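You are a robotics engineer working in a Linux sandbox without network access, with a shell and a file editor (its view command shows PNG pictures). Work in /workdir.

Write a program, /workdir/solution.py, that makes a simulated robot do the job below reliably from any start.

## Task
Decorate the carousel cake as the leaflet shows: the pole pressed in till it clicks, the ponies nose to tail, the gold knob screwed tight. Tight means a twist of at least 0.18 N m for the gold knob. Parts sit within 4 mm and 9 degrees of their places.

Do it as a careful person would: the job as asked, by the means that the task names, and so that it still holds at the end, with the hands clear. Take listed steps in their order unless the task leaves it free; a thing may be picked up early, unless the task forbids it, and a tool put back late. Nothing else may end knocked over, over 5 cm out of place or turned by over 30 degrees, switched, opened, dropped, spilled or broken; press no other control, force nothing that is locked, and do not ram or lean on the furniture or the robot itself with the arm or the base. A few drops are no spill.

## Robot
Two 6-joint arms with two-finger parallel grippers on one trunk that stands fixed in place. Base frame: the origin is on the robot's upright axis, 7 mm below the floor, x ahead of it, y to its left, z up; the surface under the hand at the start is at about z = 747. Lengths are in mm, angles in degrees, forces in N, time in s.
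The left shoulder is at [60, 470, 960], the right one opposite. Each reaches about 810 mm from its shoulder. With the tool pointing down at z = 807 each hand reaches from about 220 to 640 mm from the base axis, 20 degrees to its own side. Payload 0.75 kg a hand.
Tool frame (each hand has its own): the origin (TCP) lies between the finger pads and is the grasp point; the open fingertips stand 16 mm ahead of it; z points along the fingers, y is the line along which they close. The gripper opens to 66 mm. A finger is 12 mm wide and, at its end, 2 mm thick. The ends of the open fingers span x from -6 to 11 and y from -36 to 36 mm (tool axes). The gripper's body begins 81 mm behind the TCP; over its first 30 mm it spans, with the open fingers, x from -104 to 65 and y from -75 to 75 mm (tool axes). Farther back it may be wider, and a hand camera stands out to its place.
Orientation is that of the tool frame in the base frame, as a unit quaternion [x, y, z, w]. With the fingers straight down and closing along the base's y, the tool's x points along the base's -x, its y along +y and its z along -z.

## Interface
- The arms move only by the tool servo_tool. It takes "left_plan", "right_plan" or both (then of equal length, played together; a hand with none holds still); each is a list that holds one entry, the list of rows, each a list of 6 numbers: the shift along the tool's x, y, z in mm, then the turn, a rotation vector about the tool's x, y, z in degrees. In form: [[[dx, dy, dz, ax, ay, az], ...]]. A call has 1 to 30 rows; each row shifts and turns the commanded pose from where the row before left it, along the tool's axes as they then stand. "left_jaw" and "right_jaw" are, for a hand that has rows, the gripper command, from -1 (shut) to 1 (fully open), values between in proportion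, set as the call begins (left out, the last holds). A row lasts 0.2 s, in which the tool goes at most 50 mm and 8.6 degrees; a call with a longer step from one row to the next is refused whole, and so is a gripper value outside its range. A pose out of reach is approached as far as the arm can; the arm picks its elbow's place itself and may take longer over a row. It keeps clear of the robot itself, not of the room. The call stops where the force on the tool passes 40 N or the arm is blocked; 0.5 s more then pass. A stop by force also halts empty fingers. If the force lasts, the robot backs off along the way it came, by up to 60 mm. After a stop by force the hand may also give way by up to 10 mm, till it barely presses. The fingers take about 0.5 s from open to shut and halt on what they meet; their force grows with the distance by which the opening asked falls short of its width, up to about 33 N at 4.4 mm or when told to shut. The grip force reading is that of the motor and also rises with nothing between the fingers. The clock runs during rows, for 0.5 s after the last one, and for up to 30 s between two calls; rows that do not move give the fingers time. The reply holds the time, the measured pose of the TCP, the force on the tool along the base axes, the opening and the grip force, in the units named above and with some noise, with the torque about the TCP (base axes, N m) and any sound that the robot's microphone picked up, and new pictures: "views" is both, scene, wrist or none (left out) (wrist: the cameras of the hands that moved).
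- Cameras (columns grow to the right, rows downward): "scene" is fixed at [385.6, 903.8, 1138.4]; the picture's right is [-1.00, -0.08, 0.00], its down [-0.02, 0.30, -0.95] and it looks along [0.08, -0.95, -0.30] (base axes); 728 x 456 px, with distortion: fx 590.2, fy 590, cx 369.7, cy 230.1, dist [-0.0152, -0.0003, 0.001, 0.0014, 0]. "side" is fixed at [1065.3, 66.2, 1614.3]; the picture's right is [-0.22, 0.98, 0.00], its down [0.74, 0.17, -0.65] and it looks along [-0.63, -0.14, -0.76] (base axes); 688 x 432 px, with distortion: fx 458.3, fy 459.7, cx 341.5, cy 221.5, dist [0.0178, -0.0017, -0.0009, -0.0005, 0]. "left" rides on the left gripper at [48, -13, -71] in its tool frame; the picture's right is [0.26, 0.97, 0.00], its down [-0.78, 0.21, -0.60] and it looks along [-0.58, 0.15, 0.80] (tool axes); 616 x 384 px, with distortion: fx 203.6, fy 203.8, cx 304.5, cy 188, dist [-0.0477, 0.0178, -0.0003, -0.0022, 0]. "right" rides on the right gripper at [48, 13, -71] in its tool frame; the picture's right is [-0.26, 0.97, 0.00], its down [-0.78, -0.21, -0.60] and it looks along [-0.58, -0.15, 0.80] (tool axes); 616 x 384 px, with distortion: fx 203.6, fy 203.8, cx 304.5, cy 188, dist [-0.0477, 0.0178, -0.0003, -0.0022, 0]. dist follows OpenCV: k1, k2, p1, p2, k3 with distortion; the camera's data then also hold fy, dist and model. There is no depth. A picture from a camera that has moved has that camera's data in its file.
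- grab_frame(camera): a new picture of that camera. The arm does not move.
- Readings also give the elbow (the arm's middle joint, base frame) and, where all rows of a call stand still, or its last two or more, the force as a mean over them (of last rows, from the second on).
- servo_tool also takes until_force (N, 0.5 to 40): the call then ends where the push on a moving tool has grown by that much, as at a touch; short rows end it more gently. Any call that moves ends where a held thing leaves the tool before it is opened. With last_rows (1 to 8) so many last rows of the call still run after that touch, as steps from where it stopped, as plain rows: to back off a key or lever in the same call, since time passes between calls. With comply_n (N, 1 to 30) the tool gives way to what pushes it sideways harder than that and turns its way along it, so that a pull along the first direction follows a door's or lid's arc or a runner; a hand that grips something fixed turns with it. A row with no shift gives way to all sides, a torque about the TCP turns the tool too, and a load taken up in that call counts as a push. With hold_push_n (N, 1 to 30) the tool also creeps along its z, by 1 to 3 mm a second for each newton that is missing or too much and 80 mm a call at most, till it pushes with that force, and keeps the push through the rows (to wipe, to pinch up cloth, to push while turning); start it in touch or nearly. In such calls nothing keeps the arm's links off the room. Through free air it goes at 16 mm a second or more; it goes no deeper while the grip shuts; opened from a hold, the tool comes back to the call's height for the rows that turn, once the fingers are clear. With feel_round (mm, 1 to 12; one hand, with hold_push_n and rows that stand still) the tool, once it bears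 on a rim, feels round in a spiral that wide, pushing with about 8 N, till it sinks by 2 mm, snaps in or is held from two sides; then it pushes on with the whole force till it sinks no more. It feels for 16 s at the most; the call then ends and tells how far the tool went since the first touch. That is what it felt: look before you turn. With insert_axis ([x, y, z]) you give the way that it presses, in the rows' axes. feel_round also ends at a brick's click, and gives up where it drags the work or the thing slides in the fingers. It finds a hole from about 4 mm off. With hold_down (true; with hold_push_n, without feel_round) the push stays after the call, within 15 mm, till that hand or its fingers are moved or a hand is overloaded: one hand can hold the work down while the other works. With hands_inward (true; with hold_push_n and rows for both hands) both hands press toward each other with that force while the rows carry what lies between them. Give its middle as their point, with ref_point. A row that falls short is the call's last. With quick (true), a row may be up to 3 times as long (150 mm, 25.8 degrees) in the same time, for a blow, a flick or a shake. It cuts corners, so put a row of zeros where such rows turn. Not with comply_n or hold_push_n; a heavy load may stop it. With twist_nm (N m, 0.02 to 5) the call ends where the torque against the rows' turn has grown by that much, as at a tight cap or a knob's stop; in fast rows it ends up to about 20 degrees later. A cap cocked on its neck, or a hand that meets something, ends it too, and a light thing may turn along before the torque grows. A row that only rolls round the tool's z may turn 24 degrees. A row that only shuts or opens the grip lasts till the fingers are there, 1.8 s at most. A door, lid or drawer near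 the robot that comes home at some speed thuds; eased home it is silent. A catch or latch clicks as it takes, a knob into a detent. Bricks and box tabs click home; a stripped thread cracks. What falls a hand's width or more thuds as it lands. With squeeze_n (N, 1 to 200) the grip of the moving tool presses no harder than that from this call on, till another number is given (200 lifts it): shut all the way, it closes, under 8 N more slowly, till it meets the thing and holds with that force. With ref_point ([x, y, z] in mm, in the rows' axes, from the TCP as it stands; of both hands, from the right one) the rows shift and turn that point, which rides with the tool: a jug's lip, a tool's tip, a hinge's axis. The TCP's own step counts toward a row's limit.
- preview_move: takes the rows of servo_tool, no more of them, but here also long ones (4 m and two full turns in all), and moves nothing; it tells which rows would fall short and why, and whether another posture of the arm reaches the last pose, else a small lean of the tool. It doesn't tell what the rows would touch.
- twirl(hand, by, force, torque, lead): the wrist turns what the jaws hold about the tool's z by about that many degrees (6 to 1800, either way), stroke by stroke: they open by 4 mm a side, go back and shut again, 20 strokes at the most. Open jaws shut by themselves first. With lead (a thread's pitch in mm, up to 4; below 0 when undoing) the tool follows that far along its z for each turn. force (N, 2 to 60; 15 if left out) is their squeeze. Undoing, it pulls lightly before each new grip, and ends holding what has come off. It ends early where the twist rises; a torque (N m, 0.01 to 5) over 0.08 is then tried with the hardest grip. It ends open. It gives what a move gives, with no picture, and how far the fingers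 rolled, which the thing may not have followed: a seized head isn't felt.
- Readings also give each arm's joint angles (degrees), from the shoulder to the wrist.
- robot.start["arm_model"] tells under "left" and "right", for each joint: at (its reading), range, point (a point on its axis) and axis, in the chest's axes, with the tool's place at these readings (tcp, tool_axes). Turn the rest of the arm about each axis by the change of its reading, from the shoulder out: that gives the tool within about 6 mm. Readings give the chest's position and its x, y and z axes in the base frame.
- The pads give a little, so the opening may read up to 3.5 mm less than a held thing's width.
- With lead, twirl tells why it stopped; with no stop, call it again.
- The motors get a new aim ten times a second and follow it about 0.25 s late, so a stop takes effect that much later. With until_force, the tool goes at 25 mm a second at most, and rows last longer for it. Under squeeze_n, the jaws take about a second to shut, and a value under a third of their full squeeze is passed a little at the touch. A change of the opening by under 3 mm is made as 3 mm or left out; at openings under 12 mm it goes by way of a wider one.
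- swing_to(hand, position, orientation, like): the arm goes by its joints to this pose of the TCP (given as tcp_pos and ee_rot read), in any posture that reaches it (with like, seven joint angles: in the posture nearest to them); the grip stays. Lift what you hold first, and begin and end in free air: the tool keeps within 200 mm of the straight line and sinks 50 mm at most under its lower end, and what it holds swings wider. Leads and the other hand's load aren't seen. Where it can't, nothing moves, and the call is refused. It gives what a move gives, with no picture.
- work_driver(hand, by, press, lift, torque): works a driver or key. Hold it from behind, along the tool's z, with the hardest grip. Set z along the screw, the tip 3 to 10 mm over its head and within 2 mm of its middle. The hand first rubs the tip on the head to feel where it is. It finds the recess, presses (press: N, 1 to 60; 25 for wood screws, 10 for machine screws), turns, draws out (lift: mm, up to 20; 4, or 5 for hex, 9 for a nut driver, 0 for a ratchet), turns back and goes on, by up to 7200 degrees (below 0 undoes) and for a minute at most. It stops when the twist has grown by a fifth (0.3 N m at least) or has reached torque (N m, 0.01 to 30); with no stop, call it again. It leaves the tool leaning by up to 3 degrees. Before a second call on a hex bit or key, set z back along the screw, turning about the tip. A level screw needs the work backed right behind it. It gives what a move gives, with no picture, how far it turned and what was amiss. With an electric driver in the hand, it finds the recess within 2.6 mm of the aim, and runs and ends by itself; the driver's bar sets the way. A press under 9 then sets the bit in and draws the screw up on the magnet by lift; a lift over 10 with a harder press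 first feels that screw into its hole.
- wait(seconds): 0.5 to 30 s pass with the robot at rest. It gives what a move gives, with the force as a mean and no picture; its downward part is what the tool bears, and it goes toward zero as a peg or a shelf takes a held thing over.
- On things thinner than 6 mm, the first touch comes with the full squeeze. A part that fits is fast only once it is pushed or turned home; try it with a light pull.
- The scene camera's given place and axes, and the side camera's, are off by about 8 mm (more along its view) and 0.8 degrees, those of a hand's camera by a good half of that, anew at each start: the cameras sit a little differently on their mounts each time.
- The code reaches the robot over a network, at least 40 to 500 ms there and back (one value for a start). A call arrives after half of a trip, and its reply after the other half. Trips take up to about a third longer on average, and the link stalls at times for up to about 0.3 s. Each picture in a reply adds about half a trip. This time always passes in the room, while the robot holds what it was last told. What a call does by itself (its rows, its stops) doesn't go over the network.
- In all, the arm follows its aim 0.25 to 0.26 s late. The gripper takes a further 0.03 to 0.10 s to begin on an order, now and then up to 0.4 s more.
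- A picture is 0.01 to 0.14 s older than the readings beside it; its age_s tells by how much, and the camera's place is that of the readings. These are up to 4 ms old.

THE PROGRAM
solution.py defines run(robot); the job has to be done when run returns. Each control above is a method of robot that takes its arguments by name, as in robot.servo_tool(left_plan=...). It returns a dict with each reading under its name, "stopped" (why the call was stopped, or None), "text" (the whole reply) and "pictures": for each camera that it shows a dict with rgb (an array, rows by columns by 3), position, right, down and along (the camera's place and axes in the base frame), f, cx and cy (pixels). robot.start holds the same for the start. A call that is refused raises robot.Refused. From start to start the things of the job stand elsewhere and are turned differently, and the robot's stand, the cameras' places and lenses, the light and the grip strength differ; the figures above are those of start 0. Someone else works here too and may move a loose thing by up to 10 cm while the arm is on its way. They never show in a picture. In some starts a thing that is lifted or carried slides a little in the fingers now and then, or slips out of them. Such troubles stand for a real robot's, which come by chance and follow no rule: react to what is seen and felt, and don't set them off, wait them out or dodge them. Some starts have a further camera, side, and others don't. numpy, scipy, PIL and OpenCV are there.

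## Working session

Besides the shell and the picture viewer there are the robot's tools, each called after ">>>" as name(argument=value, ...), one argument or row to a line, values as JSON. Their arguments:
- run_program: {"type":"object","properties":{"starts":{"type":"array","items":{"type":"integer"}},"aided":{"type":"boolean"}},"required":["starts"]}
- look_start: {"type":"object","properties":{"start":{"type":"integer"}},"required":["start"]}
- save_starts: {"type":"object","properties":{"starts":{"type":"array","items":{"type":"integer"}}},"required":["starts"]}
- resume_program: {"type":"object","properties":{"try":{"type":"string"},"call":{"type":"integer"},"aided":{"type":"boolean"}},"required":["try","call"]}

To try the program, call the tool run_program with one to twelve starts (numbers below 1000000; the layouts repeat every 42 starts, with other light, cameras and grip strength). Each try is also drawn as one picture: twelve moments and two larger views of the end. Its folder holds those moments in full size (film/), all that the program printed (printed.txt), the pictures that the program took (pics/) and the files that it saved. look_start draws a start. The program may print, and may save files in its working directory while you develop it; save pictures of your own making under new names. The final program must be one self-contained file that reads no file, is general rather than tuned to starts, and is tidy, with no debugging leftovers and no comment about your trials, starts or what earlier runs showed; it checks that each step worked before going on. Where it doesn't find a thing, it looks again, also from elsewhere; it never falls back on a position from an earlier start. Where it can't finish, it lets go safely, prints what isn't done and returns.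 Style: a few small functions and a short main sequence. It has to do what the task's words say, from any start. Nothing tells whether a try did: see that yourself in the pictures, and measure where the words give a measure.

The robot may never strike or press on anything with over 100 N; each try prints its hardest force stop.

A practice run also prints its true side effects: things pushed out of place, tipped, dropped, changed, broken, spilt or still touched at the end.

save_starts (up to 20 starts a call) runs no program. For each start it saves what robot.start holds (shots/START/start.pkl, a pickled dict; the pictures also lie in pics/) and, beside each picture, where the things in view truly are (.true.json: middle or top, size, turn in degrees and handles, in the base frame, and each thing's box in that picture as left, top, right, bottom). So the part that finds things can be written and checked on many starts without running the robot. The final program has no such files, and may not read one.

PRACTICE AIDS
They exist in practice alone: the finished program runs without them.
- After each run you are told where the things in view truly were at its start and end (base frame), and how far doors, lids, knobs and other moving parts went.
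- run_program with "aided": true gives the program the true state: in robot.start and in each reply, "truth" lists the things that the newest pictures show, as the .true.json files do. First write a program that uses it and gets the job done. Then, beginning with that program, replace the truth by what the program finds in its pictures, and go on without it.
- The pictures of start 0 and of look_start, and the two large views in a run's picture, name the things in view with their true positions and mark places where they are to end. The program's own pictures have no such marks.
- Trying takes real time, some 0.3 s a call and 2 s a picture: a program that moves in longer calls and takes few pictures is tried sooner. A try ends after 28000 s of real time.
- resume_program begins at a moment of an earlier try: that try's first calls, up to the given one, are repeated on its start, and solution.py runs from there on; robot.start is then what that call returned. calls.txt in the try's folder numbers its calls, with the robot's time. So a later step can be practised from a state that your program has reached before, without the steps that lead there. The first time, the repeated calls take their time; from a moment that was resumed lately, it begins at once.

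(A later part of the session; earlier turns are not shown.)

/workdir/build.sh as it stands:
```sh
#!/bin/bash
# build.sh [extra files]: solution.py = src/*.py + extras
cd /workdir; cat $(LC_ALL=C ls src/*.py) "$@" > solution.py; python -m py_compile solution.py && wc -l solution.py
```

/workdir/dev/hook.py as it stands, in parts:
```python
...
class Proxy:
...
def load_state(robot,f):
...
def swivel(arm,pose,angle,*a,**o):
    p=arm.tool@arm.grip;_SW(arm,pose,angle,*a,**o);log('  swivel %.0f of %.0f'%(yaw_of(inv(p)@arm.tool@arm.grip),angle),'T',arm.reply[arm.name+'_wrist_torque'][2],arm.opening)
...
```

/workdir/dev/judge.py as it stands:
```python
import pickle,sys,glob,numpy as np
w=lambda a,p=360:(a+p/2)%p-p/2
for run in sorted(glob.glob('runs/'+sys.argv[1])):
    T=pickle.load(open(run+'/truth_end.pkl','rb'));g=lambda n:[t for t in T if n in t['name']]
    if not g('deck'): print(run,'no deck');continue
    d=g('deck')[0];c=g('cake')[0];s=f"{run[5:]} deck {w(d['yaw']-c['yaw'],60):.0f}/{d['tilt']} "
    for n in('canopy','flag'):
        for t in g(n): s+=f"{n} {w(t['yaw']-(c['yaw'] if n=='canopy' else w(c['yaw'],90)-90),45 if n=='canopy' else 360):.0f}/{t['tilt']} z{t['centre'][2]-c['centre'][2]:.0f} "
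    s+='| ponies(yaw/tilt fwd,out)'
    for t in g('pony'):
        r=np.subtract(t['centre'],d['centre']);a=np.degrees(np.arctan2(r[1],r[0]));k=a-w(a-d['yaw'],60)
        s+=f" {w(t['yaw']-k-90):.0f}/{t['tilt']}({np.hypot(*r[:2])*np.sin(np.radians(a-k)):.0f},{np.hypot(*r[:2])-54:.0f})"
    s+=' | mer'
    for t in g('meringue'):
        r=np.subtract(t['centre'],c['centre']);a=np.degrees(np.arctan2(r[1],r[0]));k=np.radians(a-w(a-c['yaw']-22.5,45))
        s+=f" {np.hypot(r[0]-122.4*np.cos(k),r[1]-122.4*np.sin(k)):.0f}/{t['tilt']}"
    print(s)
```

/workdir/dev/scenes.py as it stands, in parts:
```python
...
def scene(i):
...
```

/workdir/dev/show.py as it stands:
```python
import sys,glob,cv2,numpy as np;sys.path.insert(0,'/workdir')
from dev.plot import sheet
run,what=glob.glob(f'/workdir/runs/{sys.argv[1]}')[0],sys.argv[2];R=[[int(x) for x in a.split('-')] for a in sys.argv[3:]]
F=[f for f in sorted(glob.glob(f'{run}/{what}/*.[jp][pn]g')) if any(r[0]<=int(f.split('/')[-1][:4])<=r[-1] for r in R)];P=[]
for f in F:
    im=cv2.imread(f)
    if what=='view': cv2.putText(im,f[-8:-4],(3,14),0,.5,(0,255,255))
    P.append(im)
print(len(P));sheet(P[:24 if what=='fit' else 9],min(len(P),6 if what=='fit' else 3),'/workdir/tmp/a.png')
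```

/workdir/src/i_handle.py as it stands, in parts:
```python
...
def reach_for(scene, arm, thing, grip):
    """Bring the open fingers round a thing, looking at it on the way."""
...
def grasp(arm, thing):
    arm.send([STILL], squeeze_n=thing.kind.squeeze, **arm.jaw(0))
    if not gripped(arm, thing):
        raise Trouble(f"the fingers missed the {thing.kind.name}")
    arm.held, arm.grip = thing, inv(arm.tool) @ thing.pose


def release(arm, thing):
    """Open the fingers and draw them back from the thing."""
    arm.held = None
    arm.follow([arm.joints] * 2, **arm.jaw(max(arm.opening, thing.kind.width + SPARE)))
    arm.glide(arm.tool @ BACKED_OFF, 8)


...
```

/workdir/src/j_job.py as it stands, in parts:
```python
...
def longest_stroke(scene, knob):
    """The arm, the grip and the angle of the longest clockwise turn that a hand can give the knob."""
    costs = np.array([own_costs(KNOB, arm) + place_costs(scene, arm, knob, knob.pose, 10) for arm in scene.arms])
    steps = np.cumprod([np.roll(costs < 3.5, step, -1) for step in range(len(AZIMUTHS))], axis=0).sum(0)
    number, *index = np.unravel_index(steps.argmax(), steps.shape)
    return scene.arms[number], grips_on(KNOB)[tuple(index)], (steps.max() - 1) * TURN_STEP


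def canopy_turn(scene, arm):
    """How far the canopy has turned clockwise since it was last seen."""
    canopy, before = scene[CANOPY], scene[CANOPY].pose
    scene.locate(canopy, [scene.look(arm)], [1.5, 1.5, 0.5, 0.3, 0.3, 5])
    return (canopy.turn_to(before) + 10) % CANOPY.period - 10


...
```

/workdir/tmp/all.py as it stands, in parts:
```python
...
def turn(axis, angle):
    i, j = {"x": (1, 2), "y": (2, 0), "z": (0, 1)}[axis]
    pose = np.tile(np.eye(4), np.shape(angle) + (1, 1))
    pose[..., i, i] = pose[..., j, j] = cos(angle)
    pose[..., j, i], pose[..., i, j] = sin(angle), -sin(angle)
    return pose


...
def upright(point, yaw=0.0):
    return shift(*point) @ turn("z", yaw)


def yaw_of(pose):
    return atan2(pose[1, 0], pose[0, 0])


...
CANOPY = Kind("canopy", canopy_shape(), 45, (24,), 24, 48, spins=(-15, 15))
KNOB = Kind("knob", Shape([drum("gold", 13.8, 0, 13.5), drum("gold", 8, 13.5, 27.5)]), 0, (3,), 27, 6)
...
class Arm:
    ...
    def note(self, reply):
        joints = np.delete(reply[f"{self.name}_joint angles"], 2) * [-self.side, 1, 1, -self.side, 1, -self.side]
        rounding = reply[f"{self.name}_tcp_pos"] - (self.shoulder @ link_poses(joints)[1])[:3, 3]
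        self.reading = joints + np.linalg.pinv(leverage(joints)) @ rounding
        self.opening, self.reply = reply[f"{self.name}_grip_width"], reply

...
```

>>> run_program(
  starts=[23,24,25,26,27,28,29,2],
  aided=true,
)

```text
start 23: the program ran to its end; ended at 1623 s after 998 calls; force stops 0; side effects: none; picture: runs/042_start23/film.png
truly, at the start (base frame, mm): carousel ring cake middle [498.0, -91.0, 790.0], turned -90.0 degrees; carousel deck middle [575.0, 177.0, 753.0], turned -178.0 degrees; carousel barrel middle [313.0, -233.0, 781.0], turned 57.0 degrees; white sugar pony middle [601.0, -296.0, 790.0], turned -87.0 degrees; pink sugar pony middle [548.0, -377.0, 790.0], turned -87.0 degrees; white sugar pony middle [608.0, -452.0, 790.0], turned -87.0 degrees; pink sugar pony middle [604.0, -374.0, 790.0], turned -87.0 degrees; white sugar pony middle [552.0, -454.0, 790.0], turned -87.0 degrees; pink sugar pony middle [545.0, -299.0, 790.0], turned -87.0 degrees; striped canopy middle [371.0, 283.0, 763.0], turned -167.0 degrees; blue flag middle [612.0, 288.0, 776.0], turned -86.0 degrees; pink meringue middle [675.0, -281.0, 759.0], turned 125.0 degrees; yellow meringue middle [389.0, -420.0, 759.0], turned 12.0 degrees; pink meringue middle [723.0, -409.0, 759.0], turned 142.0 degrees; yellow meringue middle [558.0, -592.0, 759.0], turned 102.0 degrees; pink meringue middle [378.0, -346.0, 759.0], turned 104.0 degrees
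truly, at the end (base frame, mm): carousel ring cake middle [481.0, -61.0, 790.0], turned -91.0 degrees; carousel deck middle [481.0, -61.0, 855.0], turned 32.0 degrees; carousel barrel middle [481.0, -61.0, 899.0], turned 86.0 degrees; white sugar pony middle [433.0, -41.0, 890.0], turned -119.0 degrees; pink sugar pony middle [528.0, -81.0, 890.0], turned 63.0 degrees; white sugar pony middle [487.0, -117.0, 890.0], turned 3.0 degrees; pink sugar pony middle [439.0, -92.0, 890.0], turned -59.0 degrees; white sugar pony middle [526.0, -27.0, 890.0], turned 121.0 degrees; pink sugar pony middle [474.0, -9.0, 890.0], turned -175.0 degrees; striped canopy middle [481.0, -61.0, 953.0], turned -3.0 degrees; blue flag middle [480.0, -76.0, 1010.0], turned -91.0 degrees; pink meringue middle [525.0, -176.0, 771.0], turned -125.0 degrees; yellow meringue middle [593.0, -111.0, 771.0], turned -124.0 degrees; pink meringue middle [436.0, 53.0, 771.0], turned -65.0 degrees; yellow meringue middle [369.0, -11.0, 771.0], turned 40.0 degrees; pink meringue middle [595.0, -16.0, 771.0], turned -37.0 degrees
The cake is decorated.

start 24: the program ran to its end; ended at 1713 s after 1062 calls; force stops 0; side effects: none; picture: runs/042_start24/film.png
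truly, at the start (base frame, mm): carousel ring cake middle [503.0, 16.0, 784.0], turned -94.0 degrees; carousel deck middle [637.0, 260.0, 747.0], turned -94.0 degrees; carousel barrel middle [400.0, -378.0, 775.0], turned 107.0 degrees; white sugar pony middle [601.0, -210.0, 784.0], turned -106.0 degrees; pink sugar pony middle [526.0, -269.0, 784.0], turned -106.0 degrees; white sugar pony middle [558.0, -360.0, 784.0], turned -106.0 degrees; pink sugar pony middle [580.0, -285.0, 784.0], turned -106.0 degrees; white sugar pony middle [504.0, -344.0, 784.0], turned -106.0 degrees; pink sugar pony middle [548.0, -194.0, 784.0], turned -106.0 degrees; striped canopy middle [417.0, 277.0, 757.0], turned -101.0 degrees; blue flag middle [694.0, 423.0, 770.0], turned -70.0 degrees; pink meringue middle [389.0, -174.0, 753.0], turned 2.0 degrees; yellow meringue middle [293.0, -382.0, 753.0], turned -5.0 degrees; pink meringue middle [448.0, -291.0, 753.0], turned 168.0 degrees; yellow meringue middle [445.0, -208.0, 753.0], turned 71.0 degrees; pink meringue middle [407.0, -260.0, 753.0], turned 105.0 degrees
truly, at the end (base frame, mm): carousel ring cake middle [471.0, 5.0, 784.0], turned -96.0 degrees; carousel deck middle [471.0, 5.0, 849.0], turned -173.0 degrees; carousel barrel middle [471.0, 5.0, 893.0], turned 138.0 degrees; white sugar pony middle [433.0, 47.0, 884.0], turned -143.0 degrees; pink sugar pony middle [507.0, -42.0, 885.0], turned 36.0 degrees; white sugar pony middle [453.0, -49.0, 884.0], turned -27.0 degrees; pink sugar pony middle [487.0, 57.0, 885.0], turned 158.0 degrees; white sugar pony middle [521.0, 15.0, 884.0], turned 94.0 degrees; pink sugar pony middle [420.0, -7.0, 884.0], turned -84.0 degrees; striped canopy middle [471.0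, 4.0, 947.0], turned 20.0 degrees; blue flag middle [470.0, -10.0, 1004.0], turned -92.0 degrees; pink meringue middle [353.0, -30.0, 765.0], turned -158.0 degrees; yellow meringue middle [529.0, 113.0, 765.0], turned -134.0 degrees; pink meringue middle [435.0, 123.0, 765.0], turned 43.0 degrees; yellow meringue middle [412.0, -103.0, 765.0], turned 171.0 degrees; pink meringue middle [506.0, -113.0, 765.0], turned 69.0 degrees
The cake is decorated.

start 25: the program ran to its end; ended at 593 s after 317 calls; force stops 0; side effects: none; picture: runs/042_start25/film.png
truly, at the start (base frame, mm): carousel ring cake middle [499.0, 18.0, 791.0], turned -98.0 degrees; carousel deck middle [585.0, 308.0, 754.0], turned -94.0 degrees; carousel barrel middle [418.0, -325.0, 782.0], turned 144.0 degrees; white sugar pony middle [554.0, -188.0, 791.0], turned -93.0 degrees; pink sugar pony middle [494.0, -263.0, 791.0], turned -93.0 degrees; white sugar pony middle [545.0, -344.0, 791.0], turned -93.0 degrees; pink sugar pony middle [550.0, -266.0, 791.0], turned -93.0 degrees; white sugar pony middle [489.0, -341.0, 791.0], turned -93.0 degrees; pink sugar pony middle [498.0, -185.0, 791.0], turned -93.0 degrees; striped canopy middle [385.0, 349.0, 764.0], turned -97.0 degrees; blue flag middle [660.0, 423.0, 778.0], turned -101.0 degrees; pink meringue middle [417.0, -246.0, 760.0], turned -63.0 degrees; yellow meringue middle [341.0, -378.0, 760.0], turned 116.0 degrees; pink meringue middle [628.0, -196.0, 760.0], turned 137.0 degrees; yellow meringue middle [309.0, -197.0, 760.0], turned -134.0 degrees; pink meringue middle [435.0, -415.0, 760.0], turned -143.0 degrees
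truly, at the end (base frame, mm): carousel ring cake middle [343.0, 104.0, 791.0], turned -96.0 degrees; carousel deck middle [585.0, 308.0, 754.0], turned -94.0 degrees; carousel barrel middle [418.0, -325.0, 782.0], turned 144.0 degrees; white sugar pony middle [554.0, -188.0, 791.0], turned -93.0 degrees; pink sugar pony middle [494.0, -263.0, 791.0], turned -93.0 degrees; white sugar pony middle [545.0, -344.0, 791.0], turned -93.0 degrees; pink sugar pony middle [550.0, -266.0, 791.0], turned -93.0 degrees; white sugar pony middle [489.0, -341.0, 791.0], turned -93.0 degrees; pink sugar pony middle [498.0, -185.0, 791.0], turned -93.0 degrees; striped canopy middle [385.0, 349.0, 764.0], turned -97.0 degrees; blue flag middle [660.0, 423.0, 778.0], turned -101.0 degrees; pink meringue middle [460.0, 139.0, 772.0], turned 110.0 degrees; yellow meringue middle [402.0, 212.0, 772.0], turned -64.0 degrees; pink meringue middle [379.0, -11.0, 772.0], turned 169.0 degrees; yellow meringue middle [285.0, -4.0, 772.0], turned 123.0 degrees; pink meringue middle [435.0, -415.0, 760.0], turned -143.0 degrees
Stopped: the cake is not where it should be. Not done: set meringues, set pole, set deck, set barrel, set ponies, set canopy, screw knob, tighten knob, set flag

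start 26: the program ran to its end; ended at 1627 s after 897 calls; force stops 0; side effects: none; picture: runs/042_start26/film.png
truly, at the start (base frame, mm): carousel ring cake middle [474.0, -89.0, 779.0], turned -82.0 degrees; carousel deck middle [505.0, 180.0, 742.0], turned -85.0 degrees; carousel barrel middle [706.0, -364.0, 770.0], turned 16.0 degrees; white sugar pony middle [587.0, -278.0, 779.0], turned -85.0 degrees; pink sugar pony middle [538.0, -361.0, 779.0], turned -85.0 degrees; white sugar pony middle [602.0, -433.0, 779.0], turned -85.0 degrees; pink sugar pony middle [594.0, -356.0, 779.0], turned -85.0 degrees; white sugar pony middle [546.0, -439.0, 779.0], turned -85.0 degrees; pink sugar pony middle [531.0, -283.0, 779.0], turned -85.0 degrees; striped canopy middle [320.0, 149.0, 752.0], turned -80.0 degrees; blue flag middle [505.0, 310.0, 765.0], turned -91.0 degrees; pink meringue middle [395.0, -375.0, 748.0], turned 54.0 degrees; yellow meringue middle [330.0, -315.0, 748.0], turned 13.0 degrees; pink meringue middle [396.0, -278.0, 748.0], turned -63.0 degrees; yellow meringue middle [746.0, -298.0, 748.0], turned -71.0 degrees; pink meringue middle [484.0, -546.0, 748.0], turned 75.0 degrees
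truly, at the end (base frame, mm): carousel ring cake middle [445.0, -99.0, 779.0], turned -83.0 degrees; carousel deck middle [444.0, -99.0, 844.0], turned -143.0 degrees; carousel barrel middle [444.0, -99.0, 888.0], turned -13.0 degrees; white sugar pony middle [391.0, -81.0, 880.0], turned -113.0 degrees; pink sugar pony middle [494.0, -115.0, 880.0], turned 65.0 degrees; white sugar pony middle [456.0, -154.0, 880.0], turned 6.0 degrees; pink sugar pony middle [406.0, -133.0, 880.0], turned -54.0 degrees; white sugar pony middle [484.0, -63.0, 880.0], turned 127.0 degrees; pink sugar pony middle [433.0, -43.0, 880.0], turned -173.0 degrees; striped canopy middle [445.0, -99.0, 942.0], turned -39.0 degrees; blue flag middle [446.0, -114.0, 999.0], turned -83.0 degrees; pink meringue middle [552.0, -39.0, 760.0], turned 123.0 degrees; yellow meringue middle [412.0, -217.0, 760.0], turned -60.0 degrees; pink meringue middle [338.0, -159.0, 760.0], turned 75.0 degrees; yellow meringue middle [477.0, 20.0, 760.0], turned -174.0 degrees; pink meringue middle [384.0, 7.0, 760.0], turned -43.0 degrees
The cake is decorated.

start 27: the program ran to its end; ended at 1698 s after 981 calls; force stops 0; side effects: none; picture: runs/042_start27/film.png
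truly, at the start (base frame, mm): carousel ring cake middle [500.0, -104.0, 787.0], turned -89.0 degrees; carousel deck middle [570.0, 145.0, 750.0], turned -84.0 degrees; carousel barrel middle [352.0, -608.0, 778.0], turned 33.0 degrees; white sugar pony middle [549.0, -307.0, 787.0], turned -91.0 degrees; pink sugar pony middle [492.0, -384.0, 787.0], turned -91.0 degrees; white sugar pony middle [548.0, -463.0, 787.0], turned -91.0 degrees; pink sugar pony middle [548.0, -385.0, 787.0], turned -91.0 degrees; white sugar pony middle [492.0, -462.0, 787.0], turned -91.0 degrees; pink sugar pony middle [493.0, -306.0, 787.0], turned -91.0 degrees; striped canopy middle [346.0, 188.0, 760.0], turned -65.0 degrees; blue flag middle [632.0, 290.0, 773.0], turned -88.0 degrees; pink meringue middle [265.0, -429.0, 756.0], turned -102.0 degrees; yellow meringue middle [437.0, -362.0, 756.0], turned -134.0 degrees; pink meringue middle [660.0, -508.0, 756.0], turned 76.0 degrees; yellow meringue middle [428.0, -505.0, 756.0], turned -24.0 degrees; pink meringue middle [404.0, -554.0, 756.0], turned -136.0 degrees
truly, at the end (base frame, mm): carousel ring cake middle [473.0, -72.0, 787.0], turned -89.0 degrees; carousel deck middle [472.0, -72.0, 852.0], turned 136.0 degrees; carousel barrel middle [472.0, -72.0, 896.0], turned -121.0 degrees; white sugar pony middle [432.0, -40.0, 887.0], turned -134.0 degrees; pink sugar pony middle [515.0, -106.0, 888.0], turned 46.0 degrees; white sugar pony middle [465.0, -123.0, 887.0], turned -16.0 degrees; pink sugar pony middle [420.0, -92.0, 887.0], turned -72.0 degrees; white sugar pony middle [525.0, -51.0, 887.0], turned 103.0 degrees; pink sugar pony middle [480.0, -21.0, 887.0], turned 163.0 degrees; striped canopy middle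 [473.0, -73.0, 950.0], turned -63.0 degrees; blue flag middle [473.0, -87.0, 1007.0], turned -92.0 degrees; pink meringue middle [360.0, -122.0, 768.0], turned 38.0 degrees; yellow meringue middle [587.0, -117.0, 768.0], turned 54.0 degrees; pink meringue middle [423.0, 39.0, 768.0], turned -65.0 degrees; yellow meringue middle [517.0, 42.0, 768.0], turned -6.0 degrees; pink meringue middle [521.0, -185.0, 768.0], turned 103.0 degrees
The cake is decorated.

start 28: the program ran to its end; ended at 1817 s after 1150 calls; force stops 0; side effects: none; picture: runs/042_start28/film.png
truly, at the start (base frame, mm): carousel ring cake middle [525.0, -13.0, 780.0], turned -92.0 degrees; carousel deck middle [603.0, 234.0, 744.0], turned -80.0 degrees; carousel barrel middle [484.0, -489.0, 771.0], turned -6.0 degrees; white sugar pony middle [616.0, -223.0, 780.0], turned -86.0 degrees; pink sugar pony middle [566.0, -305.0, 780.0], turned -86.0 degrees; white sugar pony middle [627.0, -379.0, 780.0], turned -86.0 degrees; pink sugar pony middle [622.0, -301.0, 780.0], turned -86.0 degrees; white sugar pony middle [571.0, -383.0, 780.0], turned -86.0 degrees; pink sugar pony middle [560.0, -227.0, 780.0], turned -86.0 degrees; striped canopy middle [414.0, 248.0, 753.0], turned -86.0 degrees; blue flag middle [584.0, 369.0, 767.0], turned -86.0 degrees; pink meringue middle [697.0, -152.0, 750.0], turned 28.0 degrees; yellow meringue middle [542.0, -468.0, 750.0], turned -161.0 degrees; pink meringue middle [367.0, -230.0, 750.0], turned 71.0 degrees; yellow meringue middle [342.0, -166.0, 750.0], turned 12.0 degrees; pink meringue middle [433.0, -237.0, 750.0], turned -118.0 degrees
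truly, at the end (base frame, mm): carousel ring cake middle [483.0, -21.0, 780.0], turned -87.0 degrees; carousel deck middle [484.0, -21.0, 846.0], turned 137.0 degrees; carousel barrel middle [483.0, -21.0, 889.0], turned -171.0 degrees; white sugar pony middle [442.0, 11.0, 881.0], turned -134.0 degrees; pink sugar pony middle [528.0, -56.0, 881.0], turned 45.0 degrees; white sugar pony middle [476.0, -77.0, 881.0], turned -8.0 degrees; pink sugar pony middle [431.0, -43.0, 881.0], turned -74.0 degrees; white sugar pony middle [540.0, -3.0, 881.0], turned 103.0 degrees; pink sugar pony middle [493.0, 27.0, 881.0], turned 169.0 degrees; striped canopy middle [483.0, -21.0, 943.0], turned 26.0 degrees; blue flag middle [485.0, -36.0, 1000.0], turned -81.0 degrees; pink meringue middle [536.0, -132.0, 762.0], turned 106.0 degrees; yellow meringue middle [368.0, 19.0, 762.0], turned -24.0 degrees; pink meringue middle [372.0, -75.0, 762.0], turned -70.0 degrees; yellow meringue middle [442.0, -137.0, 762.0], turned -82.0 degrees; pink meringue middle [594.0, 33.0, 762.0], turned -42.0 degrees
Looking again: the yellow meringue is not where it should be.
The cake is decorated.

start 29: the program ran to its end; ended at 1935 s after 1193 calls; force stops 0; side effects: none; picture: runs/042_start29/film.png
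truly, at the start (base frame, mm): carousel ring cake middle [504.0, -33.0, 793.0], turned -92.0 degrees; carousel deck middle [601.0, 229.0, 757.0], turned -86.0 degrees; carousel barrel middle [393.0, -226.0, 784.0], turned -104.0 degrees; white sugar pony middle [594.0, -231.0, 793.0], turned -89.0 degrees; pink sugar pony middle [539.0, -310.0, 793.0], turned -89.0 degrees; white sugar pony middle [597.0, -387.0, 793.0], turned -89.0 degrees; pink sugar pony middle [595.0, -309.0, 793.0], turned -89.0 degrees; white sugar pony middle [541.0, -388.0, 793.0], turned -89.0 degrees; pink sugar pony middle [538.0, -232.0, 793.0], turned -89.0 degrees; striped canopy middle [378.0, 257.0, 766.0], turned -89.0 degrees; blue flag middle [504.0, 406.0, 780.0], turned -63.0 degrees; pink meringue middle [365.0, -322.0, 763.0], turned -18.0 degrees; yellow meringue middle [377.0, -375.0, 763.0], turned -95.0 degrees; pink meringue middle [389.0, -456.0, 763.0], turned 76.0 degrees; yellow meringue middle [451.0, -307.0, 763.0], turned -114.0 degrees; pink meringue middle [459.0, -247.0, 763.0], turned -100.0 degrees
truly, at the end (base frame, mm): carousel ring cake middle [461.0, -8.0, 793.0], turned -96.0 degrees; carousel deck middle [461.0, -8.0, 859.0], turned 129.0 degrees; carousel barrel middle [461.0, -8.0, 902.0], turned -78.0 degrees; white sugar pony middle [422.0, 33.0, 894.0], turned -141.0 degrees; pink sugar pony middle [500.0, -50.0, 894.0], turned 38.0 degrees; white sugar pony middle [447.0, -60.0, 894.0], turned -18.0 degrees; pink sugar pony middle [406.0, -22.0, 894.0], turned -80.0 degrees; white sugar pony middle [516.0, 6.0, 894.0], turned 98.0 degrees; pink sugar pony middle [483.0, 41.0, 894.0], turned 159.0 degrees; striped canopy middle [461.0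, -8.0, 956.0], turned 21.0 degrees; blue flag middle [464.0, -22.0, 1014.0], turned -79.0 degrees; pink meringue middle [495.0, -126.0, 775.0], turned -46.0 degrees; yellow meringue middle [354.0, 50.0, 775.0], turned 141.0 degrees; pink meringue middle [426.0, 110.0, 775.0], turned -51.0 degrees; yellow meringue middle [518.0, 101.0, 775.0], turned -148.0 degrees; pink meringue middle [579.0, 28.0, 775.0], turned -24.0 degrees
Looking again: the yellow meringue is not where it should be.
Looking again: the knob is not where it should be.
Looking again: the knob is not where it should be.
The cake is decorated.

start 2: the program ran to its end; ended at 1760 s after 928 calls; force stops 0; side effects: none; picture: runs/042_start2/film.png
truly, at the start (base frame, mm): carousel ring cake middle [473.0, -195.0, 793.0], turned -96.0 degrees; carousel deck middle [583.0, 57.0, 756.0], turned -83.0 degrees; carousel barrel middle [594.0, -609.0, 784.0], turned -31.0 degrees; white sugar pony middle [520.0, -404.0, 793.0], turned -92.0 degrees; pink sugar pony middle [461.0, -480.0, 793.0], turned -92.0 degrees; white sugar pony middle [514.0, -560.0, 793.0], turned -92.0 degrees; pink sugar pony middle [517.0, -482.0, 793.0], turned -92.0 degrees; white sugar pony middle [459.0, -558.0, 793.0], turned -92.0 degrees; pink sugar pony middle [464.0, -402.0, 793.0], turned -92.0 degrees; striped canopy middle [380.0, 114.0, 766.0], turned -81.0 degrees; blue flag middle [579.0, 192.0, 779.0], turned -113.0 degrees; pink meringue middle [294.0, -380.0, 762.0], turned -116.0 degrees; yellow meringue middle [288.0, -90.0, 762.0], turned 157.0 degrees; pink meringue middle [436.0, -684.0, 762.0], turned -103.0 degrees; yellow meringue middle [346.0, -402.0, 762.0],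 turned 100.0 degrees; pink meringue middle [490.0, -687.0, 762.0], turned 95.0 degrees
truly, at the end (base frame, mm): carousel ring cake middle [447.0, -195.0, 793.0], turned -97.0 degrees; carousel deck middle [447.0, -195.0, 858.0], turned -64.0 degrees; carousel barrel middle [447.0, -195.0, 902.0], turned -110.0 degrees; white sugar pony middle [420.0, -151.0, 893.0], turned -154.0 degrees; pink sugar pony middle [476.0, -244.0, 893.0], turned 29.0 degrees; white sugar pony middle [423.0, -241.0, 893.0], turned -36.0 degrees; pink sugar pony middle [391.0, -196.0, 893.0], turned -95.0 degrees; white sugar pony middle [506.0, -199.0, 893.0], turned 82.0 degrees; pink sugar pony middle [474.0, -154.0, 893.0], turned 147.0 degrees; striped canopy middle [447.0, -195.0, 956.0], turned 142.0 degrees; blue flag middle [446.0, -210.0, 1013.0], turned -99.0 degrees; pink meringue middle [330.0, -228.0, 774.0], turned 105.0 degrees; yellow meringue middle [388.0, -302.0, 774.0], turned 60.0 degrees; pink meringue middle [479.0, -313.0, 774.0], turned -63.0 degrees; yellow meringue middle [554.0, -256.0, 774.0], turned -12.0 degrees; pink meringue middle [413.0, -77.0, 774.0], turned 43.0 degrees
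The cake is decorated.
```

```bash
cd /workdir; for r in runs/042*; do echo "== $r"; grep -B3 -E 'stroke .* most (1|2)[0-9] ' $r/log.txt | grep -E 'stroke|canopy turned' | sed -E 's/\[[0-9]+\] +//; s/canopy turned [-0-9.]+//; s/stroke //; s/False most//; s/ twist 0/ /' | tr '\n' ' '; echo; grep -B4 -E 'stroke .* most (1|2)[0-9] ' $r/log.txt | grep swivel | awk '{printf "%s/%s ",$3,$7}';  grep STROKE $r/log.txt | tail -1; done;  python dev/judge.py '042*' | sed 's/ponies(yaw.tilt fwd,out)//' | sed -E 's/\([-0-9,]+\)//g'
```

```text
== runs/042_start2
 2,-3,0,0,0,-2 15  24 .40  3,-3,0,0,0,-2 21  24 .40  3,-2,1,0,0,-2 20  24 .40  2,-3,0,0,0,-2 23  24 .40  3,-3,1,1,0,-2 12  12 .20  2,-3,0,0,-1,-2 10  12 .20  3,-3,1,0,0,-2 11  12 .20  2,-4,1,0,0,-2 2 True most 12 .20 
-23/0.17 -24/0.16 -23/0.15 -24/0.17 -12/0.15 -11/0.1 -12/0.17 -2/-0.18 [870] STROKE right lean 14 330.0
== runs/042_start23
 -1,2,0,-2,1,0 13  24 .40  -1,2,0,-2,1,0 15  24 .40  0,3,1,-1,2,1 18  24 .40  -1,3,0,-1,1,1 18  24 .40  -2,2,0,-2,1,0 8  19 .40  -1,3,0,-1,1,1 9  12 .40  -1,3,-1,-1,1,1 8 True most 12 .20 
-23/0.21 -23/0.24 -23/0.19 -23/0.24 -18/0.24 -11/0.32 -8/-0.27 [923] STROKE right lean 42 150.0
== runs/042_start24
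 -1,-3,-1,-3,1,0 15  24 .40  -1,-3,-1,-3,1,0 18  24 .40  -1,-3,-1,-3,1,0 17  24 .40  -1,-3,-1,-3,2,1 13  24 .40  -1,-3,-1,-3,2,1 15  19 .40  -1,-4,-1,-3,1,1 6  12 .20  -1,-3,-1,-3,1,1 6  12 .20  -1,-4,-1,-3,1,0 10  12 .20  -1,-4,-1,-3,1,0 5 True most 12 .20 
-24/0.21 -23/0.17 -23/0.21 -24/0.23 -19/0.24 -12/0.22 -11/0.18 -12/0.24 -5/-0.11 [1008] STROKE left lean 49 127.5
== runs/042_start25

== runs/042_start26
 0,0,-1,1,0,1 13  24 .40  0,0,-1,1,1,1 20  24 .40  0,0,-1,1,0,1 22  24 .40  0,0,-1,1,0,1 15  24 .40  0,0,-1,1,0,1 10  12 .40  -1,-1,-2,0,0,0 2 True most 12 .20 
-23/0.28 -24/0.18 -23/0.22 -23/0.13 -11/0.21 -3/-0.15 [838] STROKE right lean 0 322.5
== runs/042_start27
 0,1,-2,1,-2,-3 12  24 .40  0,1,-2,0,-2,-3 20  24 .40  0,1,-2,1,-2,-3 20  24 .40  0,1,-2,0,-2,-3 17  24 .40  0,1,-2,0,-3,-3 11  13 .40  0,1,-2,0,-3,-3 10  12 .20  0,1,-2,0,-3,-3 11  12 .20  0,1,-2,0,-3,-3 6 True most 12 .20 
-24/0.3 -23/0.28 -23/0.25 -24/0.27 -12/0.22 -12/0.23 -12/0.2 -7/-0.35 [910] STROKE right lean 49 157.5
== runs/042_start28
 0,-1,4,-1,-4,2 12  24 .40  -1,-1,4,-1,-4,2 20  24 .40  -1,-2,4,-2,-5,1 19  24 .40  -1,-2,4,-2,-5,2 19  24 .40  -1,-2,4,-2,-4,2 10  12 .40  -1,-1,4,-1,-4,2 8  12 .20  -1,-2,4,-2,-4,2 9  12 .20  -1,-1,5,-2,-4,2 4 True most 12 .20 
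-23/0.12 -23/0.2 -23/0.19 -23/0.33 -12/0.27 -11/0.26 -11/0.2 -4/-0.12 [1106] STROKE right lean 42 127.5
== runs/042_start29
 0,1,3,-1,-1,0 13  24 .40  0,1,3,-1,-1,0 19  24 .40  0,1,3,-1,-1,0 12  24 .40  0,1,3,-1,-2,0 15  24 .40  0,1,3,-1,-1,0 20  23 .40  0,1,3,-1,-1,0 8  12 .20  0,1,3,-1,-1,0 9  12 .20  0,1,3,-1,-1,0 2 True most 12 .20 
-24/0.22 -23/0.38 -23/0.15 -24/0.21 -22/0.17 -12/0.22 -12/0.31 -2/-0.17 [1150] STROKE left lean 49 127.5
042_start2 deck -27/0 canopy 14/0 z163 flag -2/8 z220 |  0/8 3/8 -2/8 -1/8 -4/8 1/8 | mer 1/0 1/0 1/0 1/0 1/0
042_start23 deck 3/0 canopy -2/0 z163 flag 0/8 z220 |  -1/8 1/8 1/8 -1/8 -1/8 3/8 | mer 1/0 1/0 0/0 1/0 0/0
042_start24 deck -17/0 canopy -19/0 z163 flag 4/8 z220 |  0/8 -1/8 -4/8 1/7 -3/8 -1/8 | mer 1/0 1/0 1/0 1/0 1/0
042_start25 deck 2/0 canopy -1/0 z-27 flag -5/2 z-13 |  -89/3 -89/3 -89/3 -89/3 -89/3 -89/3 | mer 0/0 1/0 3/0 1/0 406/0
042_start26 deck 0/0 canopy -1/0 z163 flag 0/8 z220 |  0/8 -2/8 -1/8 -1/8 0/7 0/8 | mer 1/0 0/0 1/0 1/0 1/0
042_start27 deck -15/0 canopy -19/0 z163 flag -3/7 z220 |  0/8 0/7 -2/8 2/8 -3/8 -3/8 | mer 1/0 0/0 2/0 1/0 1/0
042_start28 deck -16/0 canopy -22/0 z163 flag 6/8 z220 |  -1/8 -2/8 5/8 -1/8 -4/8 2/8 | mer 1/0 1/0 1/0 1/0 1/0
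042_start29 deck -15/0 canopy -18/0 z163 flag 17/8 z221 |  0/8 -1/7 3/7 1/8 -1/8 0/7 | mer 1/0 1/0 1/0 2/0 1/0
```

```bash
cd /workdir && ./lg 042_start25 305 330; grep -B2 TROUBLE runs/042_start29/log.txt | cut -c1-140;  python dev/show.py 042_start25 fit 310-317
```

```text
[316] locate cake 1 seen 0.2 FAILED d [-1.0 0.1 0.7] dtilt 0.0 at [341.3 105.9 746.3] tilt 0.0 yaw -5.6
[316] TROUBLE the cake is not where it should be
[317] END 794s cpu 155 mem 216
[183] PLAN yellow meringue 2 cost 6.2 right lean 28 h 12 from [ 293. -315.  750.] to cake [463. -42. 763.] turn 6
[186]   locate yellow meringue 1 seen 0.00 FAILED d [ 0.05 -0.41 -0.07] dtilt 0.0 at [ 292.86 -315.37  749.83] tilt 0.0 yaw 0.0
[186] TROUBLE the yellow meringue is not where it should be
--
[230]   locate pink meringue 20 seen 0.85  d [0.   0.02 0.  ] dtilt 0.0 at [ 396.06 -451.16  751.01] tilt 0.0 yaw 0.0
[230]   locate yellow meringue 20 seen 0.00 FAILED d [-0.2  -0.41  0.07] dtilt 0.0 at [ 292.61 -315.37  749.98] tilt 0.0 yaw 0.0
[230] TROUBLE the yellow meringue is not where it should be
--
[860] REPLY servo_tool {'left hand out of reach, approached as far as the arm can': 'row 15 (row 15: the arm is stretched; short by 21.0 mm 
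[861]   locate knob 1 seen 0.00 FAILED d [0. 0. 0.] dtilt 0.0 at [467.91  -6.52 978.7 ] tilt 0.0 yaw 0.0
[861] TROUBLE the knob is not where it should be
--
[904]   locate knob 20 seen 0.90  d [-0.18 -0.38 -0.24] dtilt 0.9 at [467.88  -6.86 978.46] tilt 1.0 yaw -0.1
[904]   locate pole 20 seen 0.00 FAILED d [0. 0. 0.] dtilt 0.0 at [469.31  -6.85 818.79] tilt 0.5 yaw -3.6
[904] TROUBLE the pole is not where it should be
--
[904]   locate yellow meringue 20 seen 0.62  d [ 1.6  -0.52  0.32] dtilt 0.1 at [521.62 103.85 763.11] tilt 0.2 yaw -33.6
[904]   locate pink meringue 20 seen 0.00 FAILED d [0. 0. 0.] dtilt 0.0 at [429.25 109.17 762.79] tilt 1.1 yaw -123.6
[904] TROUBLE the pink meringue is not where it should be
--
[944] REPLY servo_tool {'left hand out of reach, approached as far as the arm can': 'row 10 (row 10: the arm is stretched; short by 10.0 mm 
[945]   locate knob 1 seen 0.00 FAILED d [0. 0. 0.] dtilt 0.0 at [458.35  -5.76 977.64] tilt 0.0 yaw 0.0
[945] TROUBLE the knob is not where it should be
--
[988]   locate knob 20 seen 0.86  d [5.31 0.57 0.36] dtilt 0.4 at [464.66  -5.94 977.99] tilt 0.5 yaw -0.1
[988]   locate pole 20 seen 0.00 FAILED d [0. 0. 0.] dtilt 0.0 at [466.03  -5.91 818.79] tilt 0.5 yaw -4.0
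[988] TROUBLE the pole is not where it should be
--
[988]   locate yellow meringue 20 seen 0.63  d [ 0.27 -0.62  0.16] dtilt 0.1 at [519.39 103.8  762.95] tilt 0.2 yaw -34.0
[988]   locate pink meringue 20 seen 0.00 FAILED d [0. 0. 0.] dtilt 0.0 at [426.79 110.39 762.79] tilt 1.1 yaw -124.0
[988] TROUBLE the pink meringue is not where it should be
1
```

View /workdir/tmp/a.png

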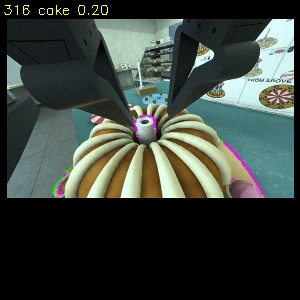

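```bash
cd /workdir && cat > dev/e11.py <<'E'

def run(robot):
    robot=Proxy(robot);scene=load_state(robot,'/workdir/runs/035_start21/state_942.pkl');CALLS[0]=930
    for a in scene.arms: a.command=a.reading
    knob,canopy=scene[KNOB],scene[CANOPY];knob.pose=upright(knob.place);arm,grip,angle=longest_stroke(scene,knob);grip=turn('z',-60)@grip
    T=lambda:arm.reply[arm.name+'_wrist_torque'][2]
    def W(s): arm.note(robot.wait(seconds=s));return T()
    still=0
    for a in [24]*14+[-24]*20:
        reach_for(scene,arm,knob,grip);p=knob.pose=upright(knob.place);grasp(arm,knob);canopy_turn(scene,arm);y=yaw_of(canopy.pose)
        swivel(arm,p,-a,2,push=1.5);t=T(),W(.5),W(1);canopy_turn(scene,arm);c=(np.sign(a)*(y-yaw_of(canopy.pose))+10)%45-10
        print(a,t,'c%.0f'%c,arm.heard,end='; ');release(arm,knob);knob.pose=p
        still=still+1 if abs(c)<.7 else 0
        if still>1: break
E
./build.sh dev/hook.py dev/e11.py
```

```text
1700 solution.py
```

>>> resume_program(
  try="035_start21",
  call=929,
  aided=true,
)

```text
start 21: the program ran to its end; ended at 2459 s after 372 calls; force stops 0; side effects: none; picture: runs/043_start21/film.png
truly, at the start (base frame, mm): carousel ring cake middle [448.0, -73.0, 791.0], turned -91.0 degrees; carousel deck middle [533.0, 174.0, 755.0], turned -93.0 degrees; carousel barrel middle [411.0, -545.0, 782.0], turned 78.0 degrees; white sugar pony middle [534.0, -279.0, 791.0], turned -94.0 degrees; pink sugar pony middle [473.0, -353.0, 791.0], turned -94.0 degrees; white sugar pony middle [524.0, -434.0, 791.0], turned -94.0 degrees; pink sugar pony middle [529.0, -356.0, 791.0], turned -94.0 degrees; white sugar pony middle [468.0, -431.0, 791.0], turned -94.0 degrees; pink sugar pony middle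 [478.0, -275.0, 791.0], turned -94.0 degrees; striped canopy middle [340.0, 193.0, 765.0], turned -88.0 degrees; blue flag middle [658.0, 336.0, 778.0], turned -65.0 degrees; pink meringue middle [296.0, -244.0, 761.0], turned -83.0 degrees; yellow meringue middle [384.0, -304.0, 761.0], turned -87.0 degrees; pink meringue middle [396.0, -398.0, 761.0], turned -137.0 degrees; yellow meringue middle [685.0, -274.0, 761.0], turned -164.0 degrees; pink meringue middle [333.0, -326.0, 761.0], turned -111.0 degrees
truly, at the end (base frame, mm): carousel ring cake middle [429.0, -59.0, 791.0], turned -88.0 degrees; carousel deck middle [429.0, -59.0, 857.0], turned 164.0 degrees; carousel barrel middle [428.0, -59.0, 901.0], turned -114.0 degrees; pink sugar pony middle [446.0, -107.0, 892.0], turned 29.0 degrees; white sugar pony middle [395.0, -93.0, 892.0], turned -28.0 degrees; pink sugar pony middle [382.0, -46.0, 892.0], turned -126.0 degrees; white sugar pony middle [480.0, -69.0, 892.0], turned 67.0 degrees; pink sugar pony middle [530.0, 67.0, 752.0], turned 20.0 degrees; striped canopy middle [429.0, -59.0, 955.0], turned 96.0 degrees; blue flag middle [658.0, 336.0, 778.0], turned -65.0 degrees; pink meringue middle [386.0, -174.0, 773.0], turned 59.0 degrees; yellow meringue middle [539.0, -9.0, 773.0], turned -15.0 degrees; pink meringue middle [472.0, 56.0, 773.0], turned -125.0 degrees; yellow meringue middle [379.0, 53.0, 773.0], turned 35.0 degrees; pink meringue middle [544.0, -103.0, 773.0], turned 124.0 degrees; yellow meringue middle [479.0, -171.0, 773.0], turned 31.0 degrees
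24 (0.2, 0.21, 0.15) c11 ; 24 (0.17, 0.07, 0.09) c15 ; 24 (0.19, 0.16, 0.15) c21 ; 24 (0.11, 0.15, 0.07) c13 ; 24 (0.17, 0.1, 0.09) c12 ; 24 (0.23, 0.16, 0.17) c22 ; 24 (0.18, 0.14, 0.16) c9 ; 24 (0.2, 0.2, 0.15) c18 ; 24 (0.19, 0.19, 0.12) c23 ; 24 (0.19, 0.15, 0.2) c18 ; 24 (0.16, 0.18, 0.17) c20 ; 24 (0.09, 0.07, 0.08) c11 ; 24 (0.2, 0.13, 0.11) c19 ; 24 (0.26, 0.16, 0.16) c15 ; -24 (-0.21, -0.17, -0.18) c19 ; -24 (-0.21, -0.14, -0.18) c18 ; -24 (-0.14, -0.09, -0.07) c16 ; -24 (-0.29, -0.17, -0.17) c17 ; -24 (-0.18, -0.1, -0.11) c10 ; -24 (-0.14, -0.11, -0.06) c13 ; -24 (-0.18, -0.15, -0.18) c6 ; -24 (-0.13, -0.16, -0.16) c0 ; -24 (-0.14, -0.08, -0.13) c0 ;
```

```bash
cd /workdir && python dev/flute.py '043*' 930 1500 | awk '{if(NR%2==0) printf "c%.0f f%s h%s | ", $5,$7,$NF}'; grep 'canopy turned' runs/043*/log.txt | awk 'NR%6==0{printf "%s  ",$NF}'; grep 'out of reach' runs/042*/log.txt | cut -c1-260; ./lg 042_start29 852 861
```

```text
c-34 f16 h35.39 | c-49 f2 h35.37 | c-70 f9 h35.43 | c-83 f27 h35.27 | c-96 f15 h35.38 | c-118 f18 h35.44 | c-127 f10 h35.43 | c-146 f23 h35.48 | c-168 f2 h35.30 | c173 f10 h35.31 | c153 f15 h35.52 | c142 f5 h35.38 | c122 f16 h35.45 | c107 f2 h35.30 | c126 f17 h35.30 | c145 f14 h35.26 | c161 f29 h35.32 | c178 f20 h35.34 | c-172 f3 h35.37 | c-158 f23 h35.35 | c-152 f15 h35.37 | c-152 f9 h35.43 | c-152 f3 h35.39 | -2,5,5,.,4,-1  -2,8,8,.,6,0  -4,12,12,.,7,0  -6,15,16,.,10,2  -8,15,15,.,12,3  -9,16,16,.,14,3  -20,18,15,.,-114,16  runs/042_start29/log.txt:[838] REPLY servo_tool {'left hand out of reach, approached as far as the arm can': "row 3 (row 3: the arm can't take that pose from this posture; short by 6.0 mm and 2.0 degrees)"} None
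runs/042_start29/log.txt:[842] REPLY servo_tool {'left hand out of reach, approached as far as the arm can': "row 3 (row 3: the arm can't take that pose from this posture; short by 5.0 mm and 6.0 degrees)"} None
runs/042_start29/log.txt:[843] REPLY servo_tool {'left hand out of reach, approached as far as the arm can': "row 1 (row 1: the arm can't take that pose from this posture; short by 10.0 mm and 6.0 degrees)"} None
runs/042_start29/log.txt:[860] REPLY servo_tool {'left hand out of reach, approached as far as the arm can': 'row 15 (row 15: the arm is stretched; short by 21.0 mm and 2.0 degrees)'} None
runs/042_start29/log.txt:[862] REPLY servo_tool {'left hand out of reach, approached as far as the arm can': 'row 1 (row 1: the arm is stretched; short by 41.0 mm and 4.0 degrees)'} None
runs/042_start29/log.txt:[938] REPLY servo_tool {'left hand out of reach, approached as far as the arm can': "row 3 (row 3: the arm can't take that pose from this posture; short by 5.0 mm and 2.0 degrees)"} None
runs/042_start29/log.txt:[942] REPLY servo_tool {'left hand out of reach, approached as far as the arm can': "row 3 (row 3: the arm can't take that pose from this posture; short by 2.0 mm and 6.0 degrees)"} None
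runs/042_start29/log.txt:[944] REPLY servo_tool {'left hand out of reach, approached as far as the arm can': 'row 10 (row 10: the arm is stretched; short by 10.0 mm and 6.0 degrees)'} None
runs/042_start29/log.txt:[946] REPLY servo_tool {'left hand out of reach, approached as far as the arm can': 'row 1 (row 1: the arm is stretched; short by 26.0 mm and 3.0 degrees)'} None
[852] locate canopy 1 seen 0.9 d [0.8 -1.8 1.7] dtilt 0.4 at [466.5 -6.7 941.2] tilt 0.5 yaw -116.0
[852] canopy turned -0.1 1,1,3,0,0,1
[853] swivel -56 of -55 T 0.1 25.5
[854] locate canopy 1 seen 0.9 d [0.1 0.4 0.2] dtilt 0.1 at [466.7 -6.2 941.5] tilt 0.6 yaw -116.1
[854] canopy turned 0.1 1,1,3,0,0,1
[855] swivel -50 of -50 T 0.0 25.5
[856] locate canopy 1 seen 0.9 d [0.3 0. -0.0] dtilt 0.3 at [467.0 -6.2 941.5] tilt 0.4 yaw -116.2
[856] canopy turned 0.1 1,2,3,0,0,1
[858] glide {} err [-0.3 2.8 1.6] F [-3.9, -8.4, -1.8] open 37.5
[858] stroke 0 False most 360 twist 0.20
[858] STROKE left lean 56 127.5
[860] REPLY servo_tool {'left hand out of reach, approached as far as the arm can': 'row 15 (row 15: the arm is stretched; short by 21.0 mm and 2.0 de
[861] locate knob 1 seen 0.0 FAILED d [0. 0. 0.] dtilt 0.0 at [467.9 -6.5 978.7] tilt 0.0 yaw 0.0
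[861] TROUBLE the knob is not where it should be
```

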